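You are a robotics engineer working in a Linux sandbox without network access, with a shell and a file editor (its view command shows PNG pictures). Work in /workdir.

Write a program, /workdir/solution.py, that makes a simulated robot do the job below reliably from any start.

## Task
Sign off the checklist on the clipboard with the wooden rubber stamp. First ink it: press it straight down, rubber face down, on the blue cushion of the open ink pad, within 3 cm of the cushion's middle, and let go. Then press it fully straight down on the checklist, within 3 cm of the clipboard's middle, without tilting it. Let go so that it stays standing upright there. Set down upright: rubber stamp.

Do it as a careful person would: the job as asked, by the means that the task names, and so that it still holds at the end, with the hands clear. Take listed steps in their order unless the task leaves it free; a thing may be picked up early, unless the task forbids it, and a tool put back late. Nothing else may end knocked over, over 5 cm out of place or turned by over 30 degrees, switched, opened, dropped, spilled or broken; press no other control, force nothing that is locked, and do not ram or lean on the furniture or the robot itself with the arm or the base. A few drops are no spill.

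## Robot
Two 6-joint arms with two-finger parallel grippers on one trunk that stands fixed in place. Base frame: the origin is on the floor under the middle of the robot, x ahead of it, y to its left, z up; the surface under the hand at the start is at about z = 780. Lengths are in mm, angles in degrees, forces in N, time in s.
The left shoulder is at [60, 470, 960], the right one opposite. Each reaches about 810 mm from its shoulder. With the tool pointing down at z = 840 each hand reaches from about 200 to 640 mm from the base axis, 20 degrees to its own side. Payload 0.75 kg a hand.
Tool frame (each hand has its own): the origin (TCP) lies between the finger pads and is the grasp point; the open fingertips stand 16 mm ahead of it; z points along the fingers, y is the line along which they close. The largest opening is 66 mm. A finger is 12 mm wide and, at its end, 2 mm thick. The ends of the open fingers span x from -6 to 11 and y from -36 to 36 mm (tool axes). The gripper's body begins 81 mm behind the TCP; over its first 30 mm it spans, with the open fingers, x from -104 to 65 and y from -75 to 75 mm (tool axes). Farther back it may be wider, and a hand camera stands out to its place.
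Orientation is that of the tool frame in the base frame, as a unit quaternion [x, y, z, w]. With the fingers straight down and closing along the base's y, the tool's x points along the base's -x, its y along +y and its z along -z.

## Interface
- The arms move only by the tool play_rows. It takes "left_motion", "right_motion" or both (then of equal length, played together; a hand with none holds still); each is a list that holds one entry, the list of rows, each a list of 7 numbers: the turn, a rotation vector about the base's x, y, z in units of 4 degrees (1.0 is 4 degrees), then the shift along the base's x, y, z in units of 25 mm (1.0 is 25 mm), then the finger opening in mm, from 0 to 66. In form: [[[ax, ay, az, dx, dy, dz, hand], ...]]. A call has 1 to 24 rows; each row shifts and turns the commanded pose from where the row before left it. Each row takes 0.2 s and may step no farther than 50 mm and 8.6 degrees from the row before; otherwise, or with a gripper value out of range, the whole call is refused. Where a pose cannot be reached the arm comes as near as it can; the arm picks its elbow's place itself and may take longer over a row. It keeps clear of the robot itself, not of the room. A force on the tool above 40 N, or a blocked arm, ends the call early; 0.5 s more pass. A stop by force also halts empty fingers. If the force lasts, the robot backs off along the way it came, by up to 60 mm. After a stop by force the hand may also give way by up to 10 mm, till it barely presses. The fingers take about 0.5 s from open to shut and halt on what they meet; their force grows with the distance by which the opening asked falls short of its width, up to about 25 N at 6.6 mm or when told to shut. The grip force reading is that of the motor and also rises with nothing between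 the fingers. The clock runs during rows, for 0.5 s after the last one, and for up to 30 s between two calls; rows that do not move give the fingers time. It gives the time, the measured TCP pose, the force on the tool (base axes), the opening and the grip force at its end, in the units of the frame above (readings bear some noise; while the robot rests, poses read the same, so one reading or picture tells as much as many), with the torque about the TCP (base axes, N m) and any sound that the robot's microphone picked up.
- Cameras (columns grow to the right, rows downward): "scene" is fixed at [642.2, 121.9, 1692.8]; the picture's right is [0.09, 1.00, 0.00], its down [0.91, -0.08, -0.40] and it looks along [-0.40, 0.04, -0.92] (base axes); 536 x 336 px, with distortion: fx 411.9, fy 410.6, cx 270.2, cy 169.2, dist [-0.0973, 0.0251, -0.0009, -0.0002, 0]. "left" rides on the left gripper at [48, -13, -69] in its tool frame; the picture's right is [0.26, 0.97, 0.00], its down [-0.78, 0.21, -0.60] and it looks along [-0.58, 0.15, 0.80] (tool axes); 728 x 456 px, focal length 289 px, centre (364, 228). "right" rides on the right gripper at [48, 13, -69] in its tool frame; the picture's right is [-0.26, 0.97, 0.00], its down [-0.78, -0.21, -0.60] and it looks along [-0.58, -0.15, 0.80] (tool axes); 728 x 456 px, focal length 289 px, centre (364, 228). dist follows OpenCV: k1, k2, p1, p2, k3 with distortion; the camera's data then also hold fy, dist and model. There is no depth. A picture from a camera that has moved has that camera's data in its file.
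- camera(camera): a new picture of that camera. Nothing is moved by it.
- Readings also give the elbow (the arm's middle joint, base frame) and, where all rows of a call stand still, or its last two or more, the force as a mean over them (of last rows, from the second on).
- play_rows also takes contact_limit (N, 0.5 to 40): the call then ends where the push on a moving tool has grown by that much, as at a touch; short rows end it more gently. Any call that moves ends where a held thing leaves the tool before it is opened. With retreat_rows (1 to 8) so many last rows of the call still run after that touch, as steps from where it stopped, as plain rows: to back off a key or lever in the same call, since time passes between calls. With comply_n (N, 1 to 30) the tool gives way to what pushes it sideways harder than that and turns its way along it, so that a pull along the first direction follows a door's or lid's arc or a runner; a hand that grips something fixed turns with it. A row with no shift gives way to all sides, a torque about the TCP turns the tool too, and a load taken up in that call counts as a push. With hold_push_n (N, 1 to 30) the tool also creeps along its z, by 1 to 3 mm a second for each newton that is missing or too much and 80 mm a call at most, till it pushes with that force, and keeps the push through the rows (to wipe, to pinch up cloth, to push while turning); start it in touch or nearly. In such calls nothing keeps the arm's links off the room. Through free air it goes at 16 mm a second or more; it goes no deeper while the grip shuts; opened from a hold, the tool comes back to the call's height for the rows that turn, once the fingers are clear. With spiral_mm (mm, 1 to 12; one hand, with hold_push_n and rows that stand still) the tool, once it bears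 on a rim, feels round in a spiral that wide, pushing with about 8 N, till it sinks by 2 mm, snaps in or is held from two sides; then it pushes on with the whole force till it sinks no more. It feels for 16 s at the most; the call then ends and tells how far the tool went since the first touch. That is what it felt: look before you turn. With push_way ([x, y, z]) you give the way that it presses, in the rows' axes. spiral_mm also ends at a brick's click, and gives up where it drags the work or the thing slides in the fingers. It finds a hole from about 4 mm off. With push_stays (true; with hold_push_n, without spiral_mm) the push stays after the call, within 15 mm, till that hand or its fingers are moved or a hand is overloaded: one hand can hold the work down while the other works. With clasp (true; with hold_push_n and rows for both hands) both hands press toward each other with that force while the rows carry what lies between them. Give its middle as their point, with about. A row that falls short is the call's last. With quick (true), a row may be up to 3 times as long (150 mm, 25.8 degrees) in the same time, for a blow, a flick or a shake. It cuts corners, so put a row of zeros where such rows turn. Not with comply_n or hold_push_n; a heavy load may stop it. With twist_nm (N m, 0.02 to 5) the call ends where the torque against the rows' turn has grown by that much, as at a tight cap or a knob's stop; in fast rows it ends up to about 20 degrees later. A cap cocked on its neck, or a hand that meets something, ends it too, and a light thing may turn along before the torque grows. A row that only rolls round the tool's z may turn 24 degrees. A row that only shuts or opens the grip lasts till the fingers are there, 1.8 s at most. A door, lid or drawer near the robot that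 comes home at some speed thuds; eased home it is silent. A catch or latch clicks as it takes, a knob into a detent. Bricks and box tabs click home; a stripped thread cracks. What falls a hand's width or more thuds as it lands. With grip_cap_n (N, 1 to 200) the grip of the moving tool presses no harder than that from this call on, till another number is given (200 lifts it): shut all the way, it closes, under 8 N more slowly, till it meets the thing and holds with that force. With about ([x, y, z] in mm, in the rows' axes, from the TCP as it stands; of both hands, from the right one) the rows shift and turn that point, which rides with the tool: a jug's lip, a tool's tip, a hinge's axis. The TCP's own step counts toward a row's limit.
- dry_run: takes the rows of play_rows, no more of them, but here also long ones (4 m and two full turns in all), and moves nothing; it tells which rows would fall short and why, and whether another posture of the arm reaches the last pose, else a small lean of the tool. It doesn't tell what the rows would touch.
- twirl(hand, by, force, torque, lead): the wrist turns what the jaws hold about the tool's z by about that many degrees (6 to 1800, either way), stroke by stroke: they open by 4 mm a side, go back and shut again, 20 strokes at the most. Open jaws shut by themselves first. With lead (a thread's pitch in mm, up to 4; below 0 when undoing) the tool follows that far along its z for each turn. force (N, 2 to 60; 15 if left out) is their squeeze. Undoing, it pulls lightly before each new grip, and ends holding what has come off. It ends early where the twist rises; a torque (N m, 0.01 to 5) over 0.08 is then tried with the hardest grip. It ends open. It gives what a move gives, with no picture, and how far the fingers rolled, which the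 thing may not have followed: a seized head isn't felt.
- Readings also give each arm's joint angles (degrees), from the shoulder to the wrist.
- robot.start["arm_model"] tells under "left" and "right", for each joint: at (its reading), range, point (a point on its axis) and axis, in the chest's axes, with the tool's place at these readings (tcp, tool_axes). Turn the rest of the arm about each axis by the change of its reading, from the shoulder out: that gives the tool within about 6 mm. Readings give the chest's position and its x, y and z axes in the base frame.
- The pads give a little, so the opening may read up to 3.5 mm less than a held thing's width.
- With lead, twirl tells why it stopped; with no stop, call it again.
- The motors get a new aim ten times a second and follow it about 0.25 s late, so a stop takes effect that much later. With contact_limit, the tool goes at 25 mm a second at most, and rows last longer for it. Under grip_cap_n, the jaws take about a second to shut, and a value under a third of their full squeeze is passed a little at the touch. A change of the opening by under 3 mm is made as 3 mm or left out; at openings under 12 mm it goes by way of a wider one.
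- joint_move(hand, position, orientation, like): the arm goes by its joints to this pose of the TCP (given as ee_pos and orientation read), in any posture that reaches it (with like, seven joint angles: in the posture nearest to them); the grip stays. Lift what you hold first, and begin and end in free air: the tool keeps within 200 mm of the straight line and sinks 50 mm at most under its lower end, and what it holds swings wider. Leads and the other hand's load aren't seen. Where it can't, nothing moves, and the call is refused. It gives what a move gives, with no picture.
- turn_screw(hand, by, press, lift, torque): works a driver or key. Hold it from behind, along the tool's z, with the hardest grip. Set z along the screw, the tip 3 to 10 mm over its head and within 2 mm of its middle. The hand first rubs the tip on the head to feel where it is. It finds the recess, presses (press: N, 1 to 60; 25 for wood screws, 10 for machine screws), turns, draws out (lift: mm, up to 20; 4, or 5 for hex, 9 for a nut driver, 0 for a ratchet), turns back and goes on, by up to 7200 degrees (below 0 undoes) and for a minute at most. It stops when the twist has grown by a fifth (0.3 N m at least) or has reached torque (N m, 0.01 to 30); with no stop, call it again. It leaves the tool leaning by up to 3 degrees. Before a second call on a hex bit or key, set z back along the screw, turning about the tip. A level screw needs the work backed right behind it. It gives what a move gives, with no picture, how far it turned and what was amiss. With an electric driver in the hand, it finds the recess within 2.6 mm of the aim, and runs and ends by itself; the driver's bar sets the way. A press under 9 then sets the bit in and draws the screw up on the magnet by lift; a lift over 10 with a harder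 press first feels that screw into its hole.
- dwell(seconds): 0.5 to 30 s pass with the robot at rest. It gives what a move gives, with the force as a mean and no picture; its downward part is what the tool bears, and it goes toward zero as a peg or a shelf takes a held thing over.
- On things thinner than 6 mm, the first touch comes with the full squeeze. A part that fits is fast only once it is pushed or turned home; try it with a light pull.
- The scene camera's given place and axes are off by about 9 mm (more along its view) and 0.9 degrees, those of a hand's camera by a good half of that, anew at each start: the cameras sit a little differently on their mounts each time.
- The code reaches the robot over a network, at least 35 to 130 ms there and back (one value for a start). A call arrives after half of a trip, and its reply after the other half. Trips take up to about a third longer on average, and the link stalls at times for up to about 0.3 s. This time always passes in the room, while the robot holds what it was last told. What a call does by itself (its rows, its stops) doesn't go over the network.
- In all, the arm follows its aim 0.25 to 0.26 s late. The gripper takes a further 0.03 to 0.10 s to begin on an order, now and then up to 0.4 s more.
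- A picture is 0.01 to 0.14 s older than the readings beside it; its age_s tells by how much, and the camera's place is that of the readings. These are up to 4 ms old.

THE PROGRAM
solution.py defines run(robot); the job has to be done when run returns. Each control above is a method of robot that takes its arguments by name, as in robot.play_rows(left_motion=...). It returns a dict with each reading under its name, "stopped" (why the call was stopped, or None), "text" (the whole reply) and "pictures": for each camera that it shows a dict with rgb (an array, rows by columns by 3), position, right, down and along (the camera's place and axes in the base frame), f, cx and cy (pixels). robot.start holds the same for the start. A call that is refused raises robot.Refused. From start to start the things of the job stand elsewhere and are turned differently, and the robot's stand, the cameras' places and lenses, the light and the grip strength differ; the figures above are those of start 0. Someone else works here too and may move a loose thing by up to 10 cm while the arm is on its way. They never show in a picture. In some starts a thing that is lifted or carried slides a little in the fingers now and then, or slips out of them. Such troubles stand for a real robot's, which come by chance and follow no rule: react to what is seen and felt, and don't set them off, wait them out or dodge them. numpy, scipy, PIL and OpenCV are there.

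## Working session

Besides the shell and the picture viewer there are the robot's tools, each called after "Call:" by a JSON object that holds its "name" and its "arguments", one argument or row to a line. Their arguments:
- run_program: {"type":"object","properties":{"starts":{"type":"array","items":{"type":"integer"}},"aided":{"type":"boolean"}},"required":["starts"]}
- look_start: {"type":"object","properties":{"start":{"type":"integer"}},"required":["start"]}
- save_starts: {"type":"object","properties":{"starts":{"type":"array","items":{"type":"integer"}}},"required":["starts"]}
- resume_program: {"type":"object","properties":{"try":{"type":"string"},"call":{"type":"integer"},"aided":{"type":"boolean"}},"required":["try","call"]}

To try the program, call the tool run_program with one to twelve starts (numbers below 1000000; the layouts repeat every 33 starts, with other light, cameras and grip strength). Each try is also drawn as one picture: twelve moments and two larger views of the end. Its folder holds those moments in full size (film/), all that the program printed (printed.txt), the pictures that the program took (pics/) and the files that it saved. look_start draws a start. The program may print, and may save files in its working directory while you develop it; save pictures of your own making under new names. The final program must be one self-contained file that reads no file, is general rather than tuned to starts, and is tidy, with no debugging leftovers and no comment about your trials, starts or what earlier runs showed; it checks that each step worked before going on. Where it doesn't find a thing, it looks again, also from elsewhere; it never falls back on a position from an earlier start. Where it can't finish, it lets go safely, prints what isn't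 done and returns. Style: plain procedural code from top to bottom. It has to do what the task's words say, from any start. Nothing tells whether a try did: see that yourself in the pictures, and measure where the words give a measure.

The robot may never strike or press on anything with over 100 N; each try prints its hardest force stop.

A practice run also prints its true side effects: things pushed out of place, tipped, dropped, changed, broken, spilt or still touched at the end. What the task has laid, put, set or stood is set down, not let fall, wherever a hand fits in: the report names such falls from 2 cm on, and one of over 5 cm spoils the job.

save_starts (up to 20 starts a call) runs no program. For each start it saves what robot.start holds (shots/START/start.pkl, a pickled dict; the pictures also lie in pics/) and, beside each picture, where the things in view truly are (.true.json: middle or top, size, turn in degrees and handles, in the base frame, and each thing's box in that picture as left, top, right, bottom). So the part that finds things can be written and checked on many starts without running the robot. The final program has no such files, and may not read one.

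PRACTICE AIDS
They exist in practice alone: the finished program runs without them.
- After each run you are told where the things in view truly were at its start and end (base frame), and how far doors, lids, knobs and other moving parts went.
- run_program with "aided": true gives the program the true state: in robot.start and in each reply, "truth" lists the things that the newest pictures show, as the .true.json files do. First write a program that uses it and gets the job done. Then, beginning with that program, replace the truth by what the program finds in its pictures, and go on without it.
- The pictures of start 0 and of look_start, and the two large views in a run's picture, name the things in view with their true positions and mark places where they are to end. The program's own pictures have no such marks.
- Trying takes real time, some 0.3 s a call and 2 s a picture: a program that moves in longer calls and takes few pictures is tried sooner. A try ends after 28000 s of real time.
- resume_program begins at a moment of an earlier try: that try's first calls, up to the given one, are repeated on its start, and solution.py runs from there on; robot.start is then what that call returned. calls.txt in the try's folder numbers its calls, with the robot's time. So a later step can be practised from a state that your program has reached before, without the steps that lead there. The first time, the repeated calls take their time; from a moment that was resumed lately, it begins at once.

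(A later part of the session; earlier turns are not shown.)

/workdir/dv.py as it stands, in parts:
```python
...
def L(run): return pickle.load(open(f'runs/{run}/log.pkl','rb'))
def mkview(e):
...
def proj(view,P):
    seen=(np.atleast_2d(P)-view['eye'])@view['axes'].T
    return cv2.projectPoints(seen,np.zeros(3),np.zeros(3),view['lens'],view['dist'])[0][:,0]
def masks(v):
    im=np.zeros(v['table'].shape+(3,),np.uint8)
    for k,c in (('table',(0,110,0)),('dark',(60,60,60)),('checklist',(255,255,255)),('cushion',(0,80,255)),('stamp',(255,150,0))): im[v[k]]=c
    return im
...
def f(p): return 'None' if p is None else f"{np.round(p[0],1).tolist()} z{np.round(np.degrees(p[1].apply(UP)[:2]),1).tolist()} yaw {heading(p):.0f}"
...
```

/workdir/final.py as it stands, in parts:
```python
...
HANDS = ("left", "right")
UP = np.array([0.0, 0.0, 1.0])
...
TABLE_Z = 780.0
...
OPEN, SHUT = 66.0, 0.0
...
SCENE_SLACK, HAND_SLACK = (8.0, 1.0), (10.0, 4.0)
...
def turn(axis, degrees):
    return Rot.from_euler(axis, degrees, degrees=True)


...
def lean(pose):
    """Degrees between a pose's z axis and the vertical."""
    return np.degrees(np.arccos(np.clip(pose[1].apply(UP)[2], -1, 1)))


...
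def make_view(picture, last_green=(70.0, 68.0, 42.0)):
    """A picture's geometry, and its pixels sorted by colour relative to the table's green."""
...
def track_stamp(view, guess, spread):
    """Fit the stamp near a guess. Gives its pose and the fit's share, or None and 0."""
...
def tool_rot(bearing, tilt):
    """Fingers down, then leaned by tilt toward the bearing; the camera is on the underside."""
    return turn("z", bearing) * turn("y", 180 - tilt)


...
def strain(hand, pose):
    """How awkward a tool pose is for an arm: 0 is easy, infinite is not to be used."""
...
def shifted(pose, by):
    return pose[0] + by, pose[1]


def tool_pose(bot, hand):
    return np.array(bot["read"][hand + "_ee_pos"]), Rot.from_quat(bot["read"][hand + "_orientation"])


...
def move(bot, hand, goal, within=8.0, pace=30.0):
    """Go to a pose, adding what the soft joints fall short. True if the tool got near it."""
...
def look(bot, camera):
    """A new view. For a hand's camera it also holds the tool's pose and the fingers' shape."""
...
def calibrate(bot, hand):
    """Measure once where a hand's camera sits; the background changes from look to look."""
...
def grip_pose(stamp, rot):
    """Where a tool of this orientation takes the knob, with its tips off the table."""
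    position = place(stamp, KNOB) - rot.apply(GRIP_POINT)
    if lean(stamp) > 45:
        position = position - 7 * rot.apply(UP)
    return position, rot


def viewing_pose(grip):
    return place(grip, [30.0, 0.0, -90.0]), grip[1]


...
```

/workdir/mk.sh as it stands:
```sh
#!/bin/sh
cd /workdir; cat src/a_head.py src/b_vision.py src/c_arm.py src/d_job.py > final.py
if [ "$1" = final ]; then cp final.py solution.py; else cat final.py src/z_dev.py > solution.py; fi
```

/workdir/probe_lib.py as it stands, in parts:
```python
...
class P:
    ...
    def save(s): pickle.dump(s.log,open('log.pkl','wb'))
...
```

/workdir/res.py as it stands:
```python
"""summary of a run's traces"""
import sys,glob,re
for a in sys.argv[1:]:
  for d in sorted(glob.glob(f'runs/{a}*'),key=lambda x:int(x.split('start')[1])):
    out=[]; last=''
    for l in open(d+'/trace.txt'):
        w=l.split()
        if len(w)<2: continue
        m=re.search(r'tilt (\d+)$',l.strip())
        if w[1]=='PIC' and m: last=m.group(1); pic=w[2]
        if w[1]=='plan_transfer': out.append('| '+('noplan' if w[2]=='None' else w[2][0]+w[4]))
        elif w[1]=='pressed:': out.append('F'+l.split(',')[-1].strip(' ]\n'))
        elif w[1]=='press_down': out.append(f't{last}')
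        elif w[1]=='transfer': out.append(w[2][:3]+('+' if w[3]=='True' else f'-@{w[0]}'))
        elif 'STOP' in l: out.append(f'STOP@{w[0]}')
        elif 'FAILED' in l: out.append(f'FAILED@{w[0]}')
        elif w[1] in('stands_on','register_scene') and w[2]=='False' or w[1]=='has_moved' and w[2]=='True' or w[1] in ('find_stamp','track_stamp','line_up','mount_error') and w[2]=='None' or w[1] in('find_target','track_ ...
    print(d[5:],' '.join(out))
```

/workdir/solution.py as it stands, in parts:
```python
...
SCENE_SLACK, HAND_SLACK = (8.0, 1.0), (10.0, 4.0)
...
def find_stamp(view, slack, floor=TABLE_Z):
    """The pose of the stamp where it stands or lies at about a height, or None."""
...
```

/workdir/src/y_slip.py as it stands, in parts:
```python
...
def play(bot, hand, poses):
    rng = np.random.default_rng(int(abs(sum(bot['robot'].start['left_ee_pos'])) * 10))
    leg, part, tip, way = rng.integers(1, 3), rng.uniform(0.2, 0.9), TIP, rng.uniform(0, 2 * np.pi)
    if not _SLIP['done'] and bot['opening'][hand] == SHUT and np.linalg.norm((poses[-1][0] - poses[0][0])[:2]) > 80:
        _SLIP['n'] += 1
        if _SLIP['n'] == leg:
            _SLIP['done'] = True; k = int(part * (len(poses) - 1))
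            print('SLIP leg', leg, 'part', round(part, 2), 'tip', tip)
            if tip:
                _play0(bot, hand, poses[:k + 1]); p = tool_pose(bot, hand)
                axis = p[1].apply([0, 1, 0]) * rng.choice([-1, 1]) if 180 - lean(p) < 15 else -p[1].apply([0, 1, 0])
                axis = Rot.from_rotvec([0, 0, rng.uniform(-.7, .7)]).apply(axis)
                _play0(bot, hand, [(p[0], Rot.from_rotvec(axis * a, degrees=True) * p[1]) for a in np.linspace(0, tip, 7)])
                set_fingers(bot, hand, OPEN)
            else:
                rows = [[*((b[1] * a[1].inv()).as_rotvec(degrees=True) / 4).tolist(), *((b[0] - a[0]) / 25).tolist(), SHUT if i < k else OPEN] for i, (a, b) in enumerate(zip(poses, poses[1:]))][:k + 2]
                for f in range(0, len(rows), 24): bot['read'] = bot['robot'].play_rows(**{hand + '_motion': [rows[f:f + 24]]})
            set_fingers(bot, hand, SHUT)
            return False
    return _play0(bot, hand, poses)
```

Call:
{"name": "run_program", "arguments": {
  "starts": [3,4,9,12,13,17,18,23],
  "aided": true
}}

```text
start 3: the program ran to its end; ended at 43 s after 32 calls; force stops 2, the hardest at 40 N; side effects: stamp tipped; stamp was dropped, not set down; stamp was not pressed home; picture: runs/016_start3/film.png
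truly, at the start (base frame, mm): rubber stamp middle [450.0, -118.0, 819.0], turned -90.0 degrees; ink pad top [456.0, -430.0, 794.0], turned 144.0 degrees; clipboard middle [453.0, 116.0, 789.0], turned -165.0 degrees; ink pad middle [435.0, -459.0, 788.0], turned 144.0 degrees
truly, at the end (base frame, mm): rubber stamp middle [473.0, -142.0, 796.0], turned -58.0 degrees; ink pad top [456.0, -430.0, 794.0], turned 144.0 degrees; clipboard middle [453.0, 116.0, 789.0], turned -165.0 degrees; ink pad middle [435.0, -459.0, 788.0], turned 144.0 degrees
SLIP leg 1 part 0.23 tip 35
No arm can take the stamp toward the cushion.
Not done: the stamp is not inked, and the checklist is not stamped.

start 4: the program ran to its end; ended at 136 s after 113 calls; force stops 0; side effects: none; picture: runs/016_start4/film.png
truly, at the start (base frame, mm): rubber stamp middle [518.0, -72.0, 819.0], turned -90.0 degrees; ink pad top [364.0, -161.0, 794.0], turned -6.0 degrees; clipboard middle [430.0, 150.0, 789.0], turned 0.0 degrees; ink pad middle [368.0, -125.0, 788.0], turned -6.0 degrees; shirt back panel middle [690.0, -141.0, 783.0], its own corners [[594.0, 148.0, 783.0], [600.0, -425.0, 782.0], [638.0, -406.0, 784.0], [711.0, 20.0, 785.0]], 57% lying open
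truly, at the end (base frame, mm): rubber stamp middle [428.0, 150.0, 823.0], turned -30.0 degrees; ink pad top [364.0, -161.0, 794.0], turned -6.0 degrees; clipboard middle [430.0, 150.0, 789.0], turned 0.0 degrees
SLIP leg 1 part 0.21 tip 35
Done: the stamp was inked and stands on the checklist.

start 9: the program ran to its end; ended at 37 s after 27 calls; force stops 0; side effects: stamp tipped; stamp was dropped, not set down; stamp was not pressed home; picture: runs/016_start9/film.png
truly, at the start (base frame, mm): rubber stamp middle [324.0, 163.0, 819.0], turned -90.0 degrees; ink pad top [429.0, -4.0, 794.0], turned -139.0 degrees; clipboard middle [416.0, 428.0, 789.0], turned 177.0 degrees; ink pad middle [453.0, -31.0, 788.0], turned -139.0 degrees; looped cloth scrap middle [710.0, 387.0, 785.0]; bundle ticket middle [716.0, 419.0, 780.0], its own corners [[680.0, 435.0, 780.0], [691.0, 390.0, 780.0], [751.0, 404.0, 780.0], [741.0, 449.0, 780.0]], 100% lying open; shirt back panel middle [690.0, -41.0, 783.0], its own corners [[594.0, 248.0, 783.0], [600.0, -325.0, 782.0], [638.0, -306.0, 784.0], [711.0, 120.0, 785.0]], 57% lying open
truly, at the end (base frame, mm): rubber stamp middle [340.0, 61.0, 796.0], turned -118.0 degrees; ink pad top [429.0, -4.0, 794.0], turned -139.0 degrees; clipboard middle [416.0, 428.0, 789.0], turned 177.0 degrees
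SLIP leg 1 part 0.56 tip 35
No arm can take the stamp toward the cushion.
Not done: the stamp is not inked, and the checklist is not stamped.

start 12: the program ran to its end; ended at 69 s after 53 calls; force stops 0; side effects: stamp tipped; stamp was dropped, not set down; stamp was not pressed home; picture: runs/016_start12/film.png
truly, at the start (base frame, mm): rubber stamp middle [311.0, -194.0, 819.0], turned -90.0 degrees; ink pad top [486.0, -488.0, 794.0], turned 93.0 degrees; clipboard middle [377.0, 42.0, 789.0], turned -11.0 degrees; ink pad middle [450.0, -490.0, 788.0], turned 93.0 degrees; shirt back panel middle [640.0, -141.0, 783.0], its own corners [[544.0, 148.0, 783.0], [550.0, -425.0, 782.0], [588.0, -406.0, 784.0], [661.0, 20.0, 785.0]], 57% lying open
truly, at the end (base frame, mm): rubber stamp middle [453.0, -386.0, 796.0], turned -76.0 degrees; ink pad top [486.0, -488.0, 794.0], turned 93.0 degrees; clipboard middle [377.0, 42.0, 789.0], turned -11.0 degrees; ink pad middle [450.0, -490.0, 788.0], turned 93.0 degrees
truly, parts that move: iron heat dial turns from 0 (shut) to 240 (open) degrees: 180 at the start, 180 to 180 on the way, 180 at the end
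SLIP leg 1 part 0.78 tip 35
Cannot find the stamp.
Not done: the stamp is not inked, and the checklist is not stamped.

start 13: the program ran to its end; ended at 36 s after 25 calls; force stops 0; side effects: stamp tipped; stamp was dropped, not set down; stamp was not pressed home; picture: runs/016_start13/film.png
truly, at the start (base frame, mm): rubber stamp middle [454.0, -108.0, 819.0], turned -90.0 degrees; ink pad top [395.0, -272.0, 794.0], turned 114.0 degrees; clipboard middle [394.0, 99.0, 789.0], turned 0.0 degrees; ink pad middle [362.0, -287.0, 788.0], turned 114.0 degrees; shirt back panel middle [690.0, -91.0, 783.0], its own corners [[594.0, 198.0, 783.0], [600.0, -374.0, 782.0], [638.0, -356.0, 784.0], [711.0, 70.0, 785.0]], 57% lying open; shirt back panel middle [773.0, -82.0, 782.0], its own corners [[584.0, 193.0, 782.0], [599.0, -361.0, 782.0], [946.0, -338.0, 782.0], [876.0, 113.0, 783.0]], 100% lying open; shirt back panel middle [779.0, -89.0, 781.0], its own corners [[592.0, 206.0, 781.0], [601.0, -392.0, 780.0], [955.0, -361.0, 780.0], [931.0, 192.0, 781.0]], 100% lying open; shirt back panel middle [776.0, -73.0, 780.0], its own corners [[579.0, 212.0, 780.0], [604.0, -373.0, 780.0], [954.0, -336.0, 780.0], [926.0, 213.0, 780.0]], 100% lying open
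truly, at the end (base frame, mm): rubber stamp middle [395.0, -171.0, 796.0], turned -78.0 degrees; ink pad top [395.0, -272.0, 794.0], turned 114.0 degrees; clipboard middle [394.0, 99.0, 789.0], turned 0.0 degrees
SLIP leg 1 part 0.63 tip 35
No arm can take the stamp toward the cushion.
Not done: the stamp is not inked, and the checklist is not stamped.

start 17: the program ran to its end; ended at 58 s after 36 calls; force stops 0; side effects: stamp tipped; stamp was dropped, not set down; stamp was not pressed home; picture: runs/016_start17/film.png
truly, at the start (base frame, mm): rubber stamp middle [350.0, 51.0, 819.0], turned -90.0 degrees; ink pad top [449.0, -3.0, 794.0], turned -170.0 degrees; clipboard middle [363.0, 299.0, 789.0], turned -174.0 degrees; ink pad middle [455.0, -39.0, 788.0], turned -170.0 degrees; looped cloth scrap middle [660.0, 287.0, 785.0]; bundle ticket middle [666.0, 319.0, 780.0], its own corners [[630.0, 335.0, 780.0], [641.0, 290.0, 780.0], [701.0, 304.0, 780.0], [691.0, 349.0, 780.0]], 100% lying open
truly, at the end (base frame, mm): rubber stamp middle [574.0, 95.0, 805.0], turned 37.0 degrees; ink pad top [449.0, -3.0, 794.0], turned -170.0 degrees; clipboard middle [363.0, 299.0, 789.0], turned -174.0 degrees
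SLIP leg 1 part 0.78 tip 35
No arm can take the stamp toward the cushion.
Not done: the stamp is not inked, and the checklist is not stamped.

start 18: the program ran to its end; ended at 35 s after 26 calls; force stops 0; side effects: stamp tipped; stamp was dropped, not set down; stamp was not pressed home; picture: runs/016_start18/film.png
truly, at the start (base frame, mm): rubber stamp middle [461.0, 6.0, 819.0], turned -90.0 degrees; ink pad top [308.0, -88.0, 794.0], turned 163.0 degrees; clipboard middle [359.0, 313.0, 789.0], turned 11.0 degrees; uncut label strip middle [616.0, -758.0, 750.0], its own corners [[315.0, -685.0, 750.0], [307.0, -743.0, 750.0], [917.0, -831.0, 750.0], [925.0, -773.0, 750.0]], 100% lying open; looped cloth scrap middle [660.0, 287.0, 785.0]; bundle ticket middle [666.0, 320.0, 780.0], its own corners [[630.0, 335.0, 780.0], [641.0, 290.0, 780.0], [701.0, 304.0, 780.0], [691.0, 349.0, 780.0]], 100% lying open
truly, at the end (base frame, mm): rubber stamp middle [363.0, -24.0, 796.0], turned -76.0 degrees; ink pad top [308.0, -88.0, 794.0], turned 163.0 degrees; clipboard middle [359.0, 313.0, 789.0], turned 11.0 degrees
SLIP leg 1 part 0.43 tip 35
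No arm can take the stamp toward the cushion.
Not done: the stamp is not inked, and the checklist is not stamped.

start 23: the program ran to its end; ended at 49 s after 34 calls; force stops 0; side effects: stamp tipped; stamp was dropped, not set down; stamp was not pressed home; picture: runs/016_start23/film.png
truly, at the start (base frame, mm): rubber stamp middle [529.0, 175.0, 819.0], turned -90.0 degrees; ink pad top [436.0, 34.0, 794.0], turned 168.0 degrees; clipboard middle [500.0, 372.0, 789.0], turned 106.0 degrees; ink pad middle [429.0, -1.0, 788.0], turned 168.0 degrees
truly, at the end (base frame, mm): rubber stamp middle [440.0, 150.0, 796.0], turned -15.0 degrees; ink pad top [436.0, 34.0, 794.0], turned 168.0 degrees; clipboard middle [500.0, 372.0, 789.0], turned 106.0 degrees
SLIP leg 1 part 0.87 tip 35
No arm can take the stamp toward the cushion.
Not done: the stamp is not inked, and the checklist is not stamped.
```

```bash
cd /workdir && (cat final.py; echo; echo "TIP = 0"; cat src/y_slip.py src/z_dev.py) > solution.py; for s in 3 9 12 13 17 18 23; do echo "-- $s"; grep -E 'STOP|true stamp|find_stamp' runs/016_start$s/trace.txt | tail -3 | cut -c1-160; done; grep STOP runs/016_start3/trace.txt | cut -c1-200; sed -i "s/leg, part, tip, way = rng.integers(1, 3)/leg, part, tip, way = 1 + int(rng.uniform() > 0.5)/" src/y_slip.py;  (cat final.py; echo; echo "TIP = 0"; cat src/y_slip.py src/z_dev.py) > solution.py
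```

```text
-- 3
  33.0 play STOP stopped in row 4 (right hand): the force on the tool passed its limit at 40 N (the readings are from after the stop); the commanded pose is now
  42.7 PIC 6 scene true stamp [473.0, -142.0, 796.0] yaw -58.0 tilt 89
  42.7 find_stamp [440.6, -154.6, 808.6] z[46.9, 29.0] yaw -148
-- 9
  29.2 play STOP None
  37.1 PIC 6 scene true stamp [340.0, 61.0, 796.0] yaw -118.0 tilt 89
  37.1 find_stamp [372.9, 49.9, 794.8] z[-50.5, 27.1] yaw -118
-- 12
  62.6 find_stamp None
  65.6 PIC 17 right true stamp [453.0, -386.0, 796.0] yaw -76.0 tilt 89
  65.6 find_stamp None
-- 13
  29.5 play STOP None
  36.1 PIC 6 scene true stamp [395.0, -171.0, 796.0] yaw -78.0 tilt 89
  36.1 find_stamp [434.0, -158.4, 797.5] z[-56.1, -11.9] yaw -78
-- 17
  51.6 find_stamp None
  54.2 PIC 10 left true stamp [574.0, 95.0, 805.0] yaw 37.0 tilt 109
  54.2 find_stamp [548.1, 80.9, 815.2] z[47.1, 27.1] yaw -152
-- 18
  26.2 play STOP None
  34.8 PIC 6 scene true stamp [363.0, -24.0, 796.0] yaw -76.0 tilt 89
  34.8 find_stamp [402.0, -14.4, 795.6] z[-55.6, -13.7] yaw -76
-- 23
  43.4 find_stamp None
  46.0 PIC 7 left true stamp [440.0, 150.0, 796.0] yaw -15.0 tilt 89
  46.0 find_stamp [425.4, 132.3, 782.1] z[15.0, 55.3] yaw 165
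  30.2 play STOP None
  33.0 play STOP stopped in row 4 (right hand): the force on the tool passed its limit at 40 N (the readings are from after the stop); the commanded pose is now the measured one
```

Call:
{"name": "run_program", "arguments": {
  "starts": [3,6,9,12,13,17,18,23,26,31],
  "aided": true
}}

```text
start 3: the program ran to its end; ended at 163 s after 157 calls; force stops 0; side effects: none; picture: runs/017_start3/film.png
truly, at the start (base frame, mm): rubber stamp middle [450.0, -118.0, 819.0], turned -90.0 degrees; ink pad top [456.0, -430.0, 794.0], turned 144.0 degrees; clipboard middle [453.0, 116.0, 789.0], turned -165.0 degrees; ink pad middle [435.0, -459.0, 788.0], turned 144.0 degrees
truly, at the end (base frame, mm): rubber stamp middle [449.0, 94.0, 823.0], turned -44.0 degrees; ink pad top [456.0, -430.0, 794.0], turned 144.0 degrees; clipboard middle [453.0, 116.0, 789.0], turned -165.0 degrees; ink pad middle [435.0, -459.0, 788.0], turned 144.0 degrees
SLIP leg 2 part 0.23 tip 0
Done: the stamp was inked and stands on the checklist.

start 6: the program ran to its end; ended at 127 s after 126 calls; force stops 0; side effects: none; picture: runs/017_start6/film.png
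truly, at the start (base frame, mm): rubber stamp middle [436.0, -122.0, 819.0], turned -90.0 degrees; ink pad top [367.0, -327.0, 794.0], turned -101.0 degrees; clipboard middle [399.0, 110.0, 789.0], turned -178.0 degrees; ink pad middle [403.0, -334.0, 788.0], turned -101.0 degrees
truly, at the end (base frame, mm): rubber stamp middle [397.0, 106.0, 823.0], turned -119.0 degrees; ink pad top [367.0, -327.0, 794.0], turned -101.0 degrees; clipboard middle [399.0, 110.0, 789.0], turned -178.0 degrees; ink pad middle [403.0, -334.0, 788.0], turned -101.0 degrees
SLIP leg 1 part 0.39 tip 0
Done: the stamp was inked and stands on the checklist.

start 9: the program ran to its end; ended at 136 s after 128 calls; force stops 0; side effects: none; picture: runs/017_start9/film.png
truly, at the start (base frame, mm): rubber stamp middle [324.0, 163.0, 819.0], turned -90.0 degrees; ink pad top [429.0, -4.0, 794.0], turned -139.0 degrees; clipboard middle [416.0, 428.0, 789.0], turned 177.0 degrees; ink pad middle [453.0, -31.0, 788.0], turned -139.0 degrees; looped cloth scrap middle [710.0, 387.0, 785.0]; bundle ticket middle [716.0, 419.0, 780.0], its own corners [[680.0, 435.0, 780.0], [691.0, 390.0, 780.0], [751.0, 404.0, 780.0], [741.0, 449.0, 780.0]], 100% lying open; shirt back panel middle [690.0, -41.0, 783.0], its own corners [[594.0, 248.0, 783.0], [600.0, -325.0, 782.0], [638.0, -306.0, 784.0], [711.0, 120.0, 785.0]], 57% lying open
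truly, at the end (base frame, mm): rubber stamp middle [419.0, 428.0, 823.0], turned -148.0 degrees; ink pad top [429.0, -4.0, 794.0], turned -139.0 degrees; clipboard middle [416.0, 428.0, 789.0], turned 177.0 degrees
SLIP leg 1 part 0.56 tip 0
Done: the stamp was inked and stands on the checklist.

start 12: the program ran to its end; ended at 186 s after 129 calls; force stops 0; side effects: stamp tipped; stamp was dropped, not set down; stamp was not pressed home; picture: runs/017_start12/film.png
truly, at the start (base frame, mm): rubber stamp middle [311.0, -194.0, 819.0], turned -90.0 degrees; ink pad top [486.0, -488.0, 794.0], turned 93.0 degrees; clipboard middle [377.0, 42.0, 789.0], turned -11.0 degrees; ink pad middle [450.0, -490.0, 788.0], turned 93.0 degrees; shirt back panel middle [640.0, -141.0, 783.0], its own corners [[544.0, 148.0, 783.0], [550.0, -425.0, 782.0], [588.0, -406.0, 784.0], [661.0, 20.0, 785.0]], 57% lying open
truly, at the end (base frame, mm): rubber stamp middle [467.0, -77.0, 797.0], turned -66.0 degrees; ink pad top [486.0, -488.0, 794.0], turned 93.0 degrees; clipboard middle [377.0, 42.0, 789.0], turned -11.0 degrees; ink pad middle [450.0, -490.0, 788.0], turned 93.0 degrees
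truly, parts that move: iron heat dial turns from 0 (shut) to 240 (open) degrees: 180 at the start, 180 to 180 on the way, 180 at the end; steam button slides from 0 (shut) to 4 (open) mm: -0 at the start, -0 to -0 on the way, -0 at the end
SLIP leg 2 part 0.78 tip 0
Not done: the stamp is inked, but does not stand pressed on the checklist.

start 13: the program ran to its end; ended at 37 s after 27 calls; force stops 0; side effects: stamp tipped; stamp was dropped, not set down; stamp was not pressed home; picture: runs/017_start13/film.png
truly, at the start (base frame, mm): rubber stamp middle [454.0, -108.0, 819.0], turned -90.0 degrees; ink pad top [395.0, -272.0, 794.0], turned 114.0 degrees; clipboard middle [394.0, 99.0, 789.0], turned 0.0 degrees; ink pad middle [362.0, -287.0, 788.0], turned 114.0 degrees; shirt back panel middle [690.0, -91.0, 783.0], its own corners [[594.0, 198.0, 783.0], [600.0, -374.0, 782.0], [638.0, -356.0, 784.0], [711.0, 70.0, 785.0]], 57% lying open; shirt back panel middle [773.0, -82.0, 782.0], its own corners [[584.0, 193.0, 782.0], [599.0, -361.0, 782.0], [946.0, -338.0, 782.0], [876.0, 113.0, 783.0]], 100% lying open; shirt back panel middle [779.0, -89.0, 781.0], its own corners [[592.0, 206.0, 781.0], [601.0, -392.0, 780.0], [955.0, -361.0, 780.0], [931.0, 192.0, 781.0]], 100% lying open; shirt back panel middle [776.0, -73.0, 780.0], its own corners [[579.0, 212.0, 780.0], [604.0, -373.0, 780.0], [954.0, -336.0, 780.0], [926.0, 213.0, 780.0]], 100% lying open
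truly, at the end (base frame, mm): rubber stamp middle [435.0, -126.0, 802.0], turned 64.0 degrees; ink pad top [395.0, -272.0, 794.0], turned 114.0 degrees; clipboard middle [394.0, 99.0, 789.0], turned 0.0 degrees
SLIP leg 1 part 0.63 tip 0
No arm can take the stamp toward the cushion.
Not done: the stamp is not inked, and the checklist is not stamped.

start 17: the program ran to its end; ended at 80 s after 57 calls; force stops 0; side effects: stamp tipped; stamp was dropped, not set down; stamp was not pressed home; picture: runs/017_start17/film.png
truly, at the start (base frame, mm): rubber stamp middle [350.0, 51.0, 819.0], turned -90.0 degrees; ink pad top [449.0, -3.0, 794.0], turned -170.0 degrees; clipboard middle [363.0, 299.0, 789.0], turned -174.0 degrees; ink pad middle [455.0, -39.0, 788.0], turned -170.0 degrees; looped cloth scrap middle [660.0, 287.0, 785.0]; bundle ticket middle [666.0, 319.0, 780.0], its own corners [[630.0, 335.0, 780.0], [641.0, 290.0, 780.0], [701.0, 304.0, 780.0], [691.0, 349.0, 780.0]], 100% lying open
truly, at the end (base frame, mm): rubber stamp middle [488.0, -50.0, 805.0], turned -145.0 degrees; ink pad top [449.0, -3.0, 794.0], turned -170.0 degrees; clipboard middle [363.0, 299.0, 789.0], turned -174.0 degrees
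SLIP leg 1 part 0.78 tip 0
No arm can take the stamp toward the cushion.
Not done: the stamp is not inked, and the checklist is not stamped.

start 18: the program ran to its end; ended at 92 s after 89 calls; force stops 0; side effects: stamp tipped; stamp was dropped, not set down; stamp was not pressed home; picture: runs/017_start18/film.png
truly, at the start (base frame, mm): rubber stamp middle [461.0, 6.0, 819.0], turned -90.0 degrees; ink pad top [308.0, -88.0, 794.0], turned 163.0 degrees; clipboard middle [359.0, 313.0, 789.0], turned 11.0 degrees; uncut label strip middle [616.0, -758.0, 750.0], its own corners [[315.0, -685.0, 750.0], [307.0, -743.0, 750.0], [917.0, -831.0, 750.0], [925.0, -773.0, 750.0]], 100% lying open; looped cloth scrap middle [660.0, 287.0, 785.0]; bundle ticket middle [666.0, 320.0, 780.0], its own corners [[630.0, 335.0, 780.0], [641.0, 290.0, 780.0], [701.0, 304.0, 780.0], [691.0, 349.0, 780.0]], 100% lying open
truly, at the end (base frame, mm): rubber stamp middle [301.0, 15.0, 796.0], turned -29.0 degrees; ink pad top [308.0, -88.0, 794.0], turned 163.0 degrees; clipboard middle [359.0, 313.0, 789.0], turned 11.0 degrees
SLIP leg 2 part 0.43 tip 0
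No arm can take the stamp toward the checklist.
Not done: the stamp is inked, but does not stand pressed on the checklist.

start 23: the program ran to its end; ended at 127 s after 119 calls; force stops 0; side effects: none; picture: runs/017_start23/film.png
truly, at the start (base frame, mm): rubber stamp middle [529.0, 175.0, 819.0], turned -90.0 degrees; ink pad top [436.0, 34.0, 794.0], turned 168.0 degrees; clipboard middle [500.0, 372.0, 789.0], turned 106.0 degrees; ink pad middle [429.0, -1.0, 788.0], turned 168.0 degrees
truly, at the end (base frame, mm): rubber stamp middle [499.0, 374.0, 823.0], turned -29.0 degrees; ink pad top [436.0, 34.0, 794.0], turned 168.0 degrees; clipboard middle [500.0, 372.0, 789.0], turned 106.0 degrees
SLIP leg 2 part 0.87 tip 0
Done: the stamp was inked and stands on the checklist.

start 26: the program ran to its end; ended at 150 s after 128 calls; force stops 0; side effects: none; picture: runs/017_start26/film.png
truly, at the start (base frame, mm): rubber stamp middle [491.0, -141.0, 819.0], turned -90.0 degrees; ink pad top [415.0, -227.0, 794.0], turned -175.0 degrees; clipboard middle [364.0, 186.0, 789.0], turned -171.0 degrees; ink pad middle [418.0, -263.0, 788.0], turned -175.0 degrees; shirt back panel middle [640.0, -41.0, 783.0], its own corners [[544.0, 248.0, 783.0], [550.0, -325.0, 782.0], [588.0, -306.0, 784.0], [661.0, 120.0, 785.0]], 57% lying open
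truly, at the end (base frame, mm): rubber stamp middle [358.0, 177.0, 823.0], turned 164.0 degrees; ink pad top [414.0, -227.0, 794.0], turned -175.0 degrees; clipboard middle [364.0, 186.0, 789.0], turned -171.0 degrees
truly, parts that move: iron heat dial turns from 0 (shut) to 240 (open) degrees: 180 at the start, 180 to 180 on the way, 180 at the end
SLIP leg 1 part 0.83 tip 0
Done: the stamp was inked and stands on the checklist.

start 31: the program ran to its end; ended at 129 s after 118 calls; force stops 0; side effects: none; picture: runs/017_start31/film.png
truly, at the start (base frame, mm): rubber stamp middle [307.0, 136.0, 819.0], turned -90.0 degrees; ink pad top [440.0, 34.0, 794.0], turned -165.0 degrees; clipboard middle [424.0, 412.0, 789.0], turned 170.0 degrees; ink pad middle [449.0, -1.0, 788.0], turned -165.0 degrees; looped cloth scrap middle [710.0, 337.0, 785.0]; bundle ticket middle [716.0, 369.0, 780.0], its own corners [[680.0, 385.0, 780.0], [691.0, 340.0, 780.0], [751.0, 354.0, 780.0], [741.0, 399.0, 780.0]], 100% lying open; shirt back panel middle [690.0, -91.0, 783.0], its own corners [[594.0, 198.0, 783.0], [600.0, -375.0, 782.0], [638.0, -356.0, 784.0], [711.0, 70.0, 785.0]], 57% lying open
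truly, at the end (base frame, mm): rubber stamp middle [421.0, 412.0, 823.0], turned -166.0 degrees; ink pad top [440.0, 34.0, 794.0], turned -165.0 degrees; clipboard middle [424.0, 412.0, 789.0], turned 170.0 degrees
SLIP leg 2 part 0.85 tip 0
Done: the stamp was inked and stands on the checklist.
```

```bash
cd /workdir && ./mk.sh final && grep -c SLIP solution.py; cp -r src src_bak3; python3 res.py 017 | cut -c1-420; cat > t.py <<'EOF'
from dv import *
ims=[]
for run in ('016_start3','016_start12','016_start17','016_start23','017_start12','017_start13','017_start17','017_start18'):
    log=L(run); T={}
    for e in log:
        T.update(e['truth'])
        if e['tag']=='scene': last=(e,dict(T))
    e,T=last; v=mkview(e); st=T['rubber stamp']; p=find_stamp(v,SCENE_SLACK,780.)
    print(run,st['centre'],st['tilt'],f(p))
    u=proj(v,np.array(st['centre'],float))[0].astype(int); sl=np.s_[max(u[1]-40,0):u[1]+40,max(u[0]-45,0):u[0]+45]
    ims.append(np.hstack([cv2.resize(x[sl],(270,240),interpolation=cv2.INTER_NEAREST) for x in (e['pic']['rgb'],masks(v))]))
Image.fromarray(np.vstack([np.hstack(ims[i:i+2]) for i in range(0,8,2)])).save('m.png')
EOF
python3 t.py
```

```text
0
017_start3 | r0 F19.5 t0 cus+ | r40 STOP@84.2 FAILED@84.2 !line_up@84.2 che-@89.4 | r40 F18.3 t0 che+
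017_start6 | r0 STOP@28.2 FAILED@28.2 !line_up@28.2 cus-@31.3 | r0 F22.0 t0 cus+ | r35 F20.8 t0 che+
017_start9 | l15 STOP@28.7 FAILED@28.7 !line_up@28.7 cus-@33.9 | l20 F15.4 t0 cus+ | l20 F30.7 t0 che+
017_start12 | r0 F20.8 t0 cus+ | r20 STOP@83.6 FAILED@83.6 !line_up@83.6 che-@88.1 | r20 !find_stamp@100.0 che-@104.8 | r20 !find_stamp@116.6 che-@120.8 | r5 !find_stamp@132.7 tab-@135.6 | r10 !find_stamp@146.9 tab-@150.0 | r10 !find_stamp@162.0 tab-@166.3 | r10 !find_stamp@178.3 tab-@181.3
017_start13 | r5 STOP@29.7 FAILED@29.7 !line_up@29.7 cus-@33.0 | noplan | noplan
017_start17 | r30 STOP@37.0 FAILED@37.0 !line_up@37.0 cus-@41.9 !find_stamp@47.4 !find_stamp@50.0 !find_stamp@52.1 !find_stamp@54.4 !find_stamp@56.4 !find_stamp@59.3 !find_stamp@64.1 !find_stamp@66.3 !find_stamp@68.5 !find_stamp@71.6 | noplan | noplan
017_start18 | r25 F21.2 t0 cus+ | l25 STOP@84.3 FAILED@84.3 !line_up@84.3 che-@87.5 | noplan | noplan
017_start23 | l5 F16.7 t1 cus+ | l15 STOP@80.6 FAILED@80.6 !line_up@80.6 che-@84.7 | l0 F17.8 t0 che+
017_start26 | r5 STOP@30.6 FAILED@30.6 !line_up@30.6 cus-@33.9 | r0 F21.7 t0 cus+ | r50 F18.9 t0 che+
017_start31 | l15 F19.4 t0 cus+ | l15 STOP@84.8 FAILED@84.8 !line_up@84.8 che-@88.1 | l0 F19.4 t1 che+
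016_start3 [473.0, -142.0, 796.0] 89 [440.6, -154.6, 808.6] z[46.9, 29.0] yaw -148
016_start12 [453.0, -386.0, 796.0] 89 None
016_start17 [574.0, 95.0, 805.0] 109 None
016_start23 [440.0, 150.0, 796.0] 89 None
017_start12 [467.0, -77.0, 797.0] 94 [470.6, -75.5, 778.6] z[0.0, 0.4] yaw 1
017_start13 [435.0, -126.0, 802.0] 108 [417.4, -155.7, 811.9] z[24.6, 49.2] yaw -117
017_start17 [488.0, -50.0, 805.0] 104 None
017_start18 [301.0, 15.0, 796.0] 89 [318.4, 48.1, 794.7] z[-27.3, -50.4] yaw -28
```

View /workdir/m.png

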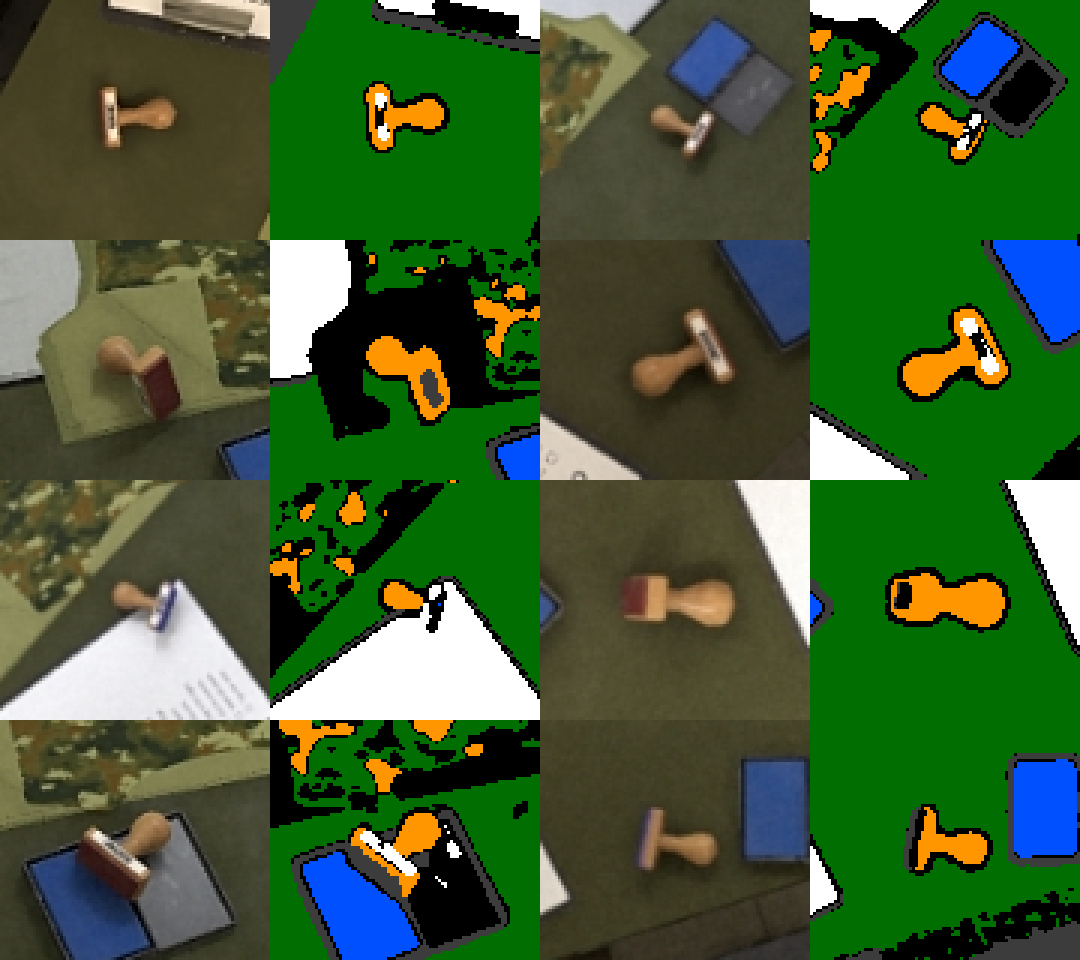

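```bash
cd /workdir && tail -4 runs/017_start18/calls.txt; tail -3 runs/016_start13/calls.txt; tail -3 runs/017_start13/calls.txt; python3 - <<'EOF'
from dv import *
for run in ('017_start18','016_start13','017_start13'):
    print(L(run)[-1]['truth']['rubber stamp'])
EOF
cat > src/x_exp.py <<'EOF'


import pickle
def run(robot):
    bot = {"robot": robot, "read": robot.start, "opening": dict.fromkeys(HANDS, OPEN), "floor": TABLE_Z, "green": {}, "mount": {}}
    P = []
    for camera in ("scene", "left", "right"):
        r = robot.camera(camera=camera); picture = r["pictures"][camera]
        if camera == "scene": st = [x for x in r["truth"] if x["name"] == "rubber stamp"][0]
        view = make_view(picture)
        bot["green"][camera] = view["green"]
        bot["mount"][camera] = {"error": np.zeros(3), "known": False}
        if camera in HANDS:
            position, rot = tool_pose(bot, camera)
            bot["mount"][camera].update(given=rot.inv().apply(view["eye"] - position), axes=rot.inv().apply(view["axes"]))
    stamp = find_stamp(look(bot, "scene"), SCENE_SLACK, 780.)
    best = None
    for hand in HANDS:
        for tilt in range(0, 40, 5):
            for b in range(0, 360, 15):
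                for roll in range(0, 360, 15):
                    rot = tool_rot(b, tilt) * turn("z", roll)
                    if abs(rot.apply([0, 1, 0]) @ stamp[1].apply(UP)) > 0.15: continue
                    c = tilt + strain(hand, grip_pose(stamp, rot))
                    if best is None or c < best[0]: best = c, hand, rot
    c, hand, rot = best; print(c, hand, 180 - lean((0, rot)))
    def note(tag):
        r = robot.camera(camera=hand); t = [x for x in r.get("truth", []) if x["name"] == "rubber stamp"]
        P.append(dict(tag=hand, pic=r['pictures'][hand], truth={x['name']: x for x in t}, read={k: v for k, v in bot['read'].items() if k not in ('pictures', 'arm_model')}, mount={h: dict(m) for h, m in bot['mount'].items()}))
        print(tag, bot["read"][hand + "_ee_pos"], bot["read"][hand + "_opening"], bot["read"][hand + "_finger_force"], (t[0]["centre"], t[0]["tilt"]) if t else None)
        pickle.dump(P, open("log.pkl", "wb"))
    vp = viewing_pose(grip_pose(stamp, rot))
    move(bot, hand, shifted(vp, 60 * UP), within=20); calibrate(bot, hand); move(bot, hand, vp); note("view")
    s = find_stamp(look(bot, hand), HAND_SLACK, 780.); print(s is not None); stamp = s or stamp
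    for back in (45, 0, 0):
        move(bot, hand, shifted(grip_pose(stamp, rot), -back * rot.apply(UP)), within=3, pace=12); note("near")
        s, sh = track_stamp(look(bot, hand), stamp, (6, 6, 6, 3, 3, 5)); print(sh); stamp = s or stamp
    def rows(R, **k): bot["read"] = robot.play_rows(**{hand + "_motion": [R]}, **k)
    rows([[0, 0, 0, 0, 0, 0, 0]] * 12, grip_cap_n=CAP); note("shut")
    for i in range(4):
        rows([[0, 0, 0, 0, 0, 0.2, 0]] * 4); note("lift")
    for cap in (3, 2, 1.5, 1):
        if cap < CAP: rows([[0, 0, 0, 0, 0, 0, 0]] * 6, grip_cap_n=cap); note(f"cap {cap}")
    for i in range(2):
        rows([[0, 0, 0, 0, 0, s * 0.5, 0] for s in (1, -1) * 3]); note("jiggle")
EOF
(cat final.py; echo; echo "CAP = 4"; cat src/x_exp.py) > solution.py
```

```text
86 85.7 s play_rows
87 87.5 s play_rows
88 91.8 s play_rows
89 91.9 s camera
23 32.7 s play_rows
24 36.1 s play_rows
25 36.4 s camera
25 33.0 s play_rows
26 36.4 s play_rows
27 36.5 s camera
{'name': 'rubber stamp', 'centre': [301.0, 15.0, 796.0], 'size': [62.0, 32.0, 78.0], 'yaw': -29.0, 'tilt': 89, 'foot_top_z': [779.0, 812.0], 'handles': [[290.0, -5.0, 796.0]]}
{'name': 'rubber stamp', 'centre': [395.0, -171.0, 796.0], 'size': [62.0, 32.0, 78.0], 'yaw': -78.0, 'tilt': 89, 'foot_top_z': [779.0, 812.0], 'handles': [[373.0, -175.0, 796.0]]}
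{'name': 'rubber stamp', 'centre': [435.0, -126.0, 802.0], 'size': [62.0, 32.0, 78.0], 'yaw': 64.0, 'tilt': 108, 'foot_top_z': [761.0, 844.0], 'handles': [[444.0, -107.0, 796.0]]}
```

Call:
{"name": "resume_program", "arguments": {
  "try": "016_start13",
  "call": 24,
  "aided": true
}}

```text
start 13: the program ran to its end; ended at 77 s after 43 calls; force stops 0; side effects: stamp tipped; stamp was dropped, not set down; stamp was not pressed home; picture: runs/018_start13/film.png
truly, at the start (base frame, mm): rubber stamp middle [454.0, -108.0, 819.0], turned -90.0 degrees; ink pad top [395.0, -272.0, 794.0], turned 114.0 degrees; clipboard middle [394.0, 99.0, 789.0], turned 0.0 degrees; ink pad middle [362.0, -287.0, 788.0], turned 114.0 degrees; shirt back panel middle [690.0, -91.0, 783.0], its own corners [[594.0, 198.0, 783.0], [600.0, -374.0, 782.0], [638.0, -356.0, 784.0], [711.0, 70.0, 785.0]], 57% lying open; shirt back panel middle [773.0, -82.0, 782.0], its own corners [[584.0, 193.0, 782.0], [599.0, -361.0, 782.0], [946.0, -338.0, 782.0], [876.0, 113.0, 783.0]], 100% lying open; shirt back panel middle [779.0, -89.0, 781.0], its own corners [[592.0, 206.0, 781.0], [601.0, -392.0, 780.0], [955.0, -361.0, 780.0], [931.0, 192.0, 781.0]], 100% lying open; shirt back panel middle [776.0, -73.0, 780.0], its own corners [[579.0, 212.0, 780.0], [604.0, -373.0, 780.0], [954.0, -336.0, 780.0], [926.0, 213.0, 780.0]], 100% lying open
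truly, at the end (base frame, mm): rubber stamp middle [467.0, -144.0, 796.0], turned -78.0 degrees; ink pad top [395.0, -272.0, 794.0], turned 114.0 degrees; clipboard middle [394.0, 99.0, 789.0], turned 0.0 degrees; ink pad middle [362.0, -287.0, 788.0], turned 114.0 degrees; shirt back panel middle [690.0, -91.0, 783.0], its own corners [[594.0, 198.0, 783.0], [600.0, -374.0, 782.0], [638.0, -356.0, 784.0], [711.0, 70.0, 785.0]], 57% lying open; shirt back panel middle [773.0, -82.0, 782.0], its own corners [[584.0, 193.0, 782.0], [599.0, -361.0, 782.0], [946.0, -338.0, 782.0], [876.0, 113.0, 783.0]], 100% lying open; shirt back panel middle [779.0, -89.0, 781.0], its own corners [[592.0, 206.0, 781.0], [601.0, -392.0, 780.0], [955.0, -361.0, 780.0], [931.0, 192.0, 781.0]], 100% lying open; shirt back panel middle [776.0, -73.0, 780.0], its own corners [[579.0, 212.0, 780.0], [604.0, -373.0, 780.0], [954.0, -336.0, 780.0], [926.0, 213.0, 780.0]], 100% lying open
1.6311079882555048e-17 right 0.0
view [364.3, -171.9, 900.9] 65.9 0.0 ([395.0, -171.0, 796.0], 89)
True
near [377.1, -168.7, 850.6] 65.9 0.0 ([467.0, -144.0, 796.0], 89)
0
near [378.3, -168.3, 807.7] 65.9 0.0 ([467.0, -144.0, 796.0], 89)
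0
near [377.7, -169.0, 806.5] 65.9 0.0 ([467.0, -144.0, 796.0], 89)
0
shut [375.7, -171.3, 804.2] 0.0 7.8 ([467.0, -144.0, 796.0], 89)
lift [370.3, -176.3, 806.1] 0.0 8.2 ([467.0, -144.0, 796.0], 89)
lift [370.4, -175.8, 827.1] 0.0 7.8 ([467.0, -144.0, 796.0], 89)
lift [371.4, -174.4, 846.0] 0.0 8.4 ([467.0, -144.0, 796.0], 89)
lift [372.4, -173.5, 866.6] 0.0 7.9 ([467.0, -144.0, 796.0], 89)
cap 3 [372.9, -173.1, 868.1] 0.0 8.5 ([467.0, -144.0, 796.0], 89)
cap 2 [373.0, -173.1, 868.9] 0.0 8.8 ([467.0, -144.0, 796.0], 89)
cap 1.5 [373.3, -172.9, 869.6] 0.0 7.9 ([467.0, -144.0, 796.0], 89)
cap 1 [373.5, -172.8, 870.1] 0.0 7.9 ([467.0, -144.0, 796.0], 89)
jiggle [374.9, -171.4, 875.2] 0.0 8.4 ([467.0, -144.0, 796.0], 89)
jiggle [375.3, -171.1, 876.3] 0.0 8.6 ([467.0, -144.0, 796.0], 89)
```

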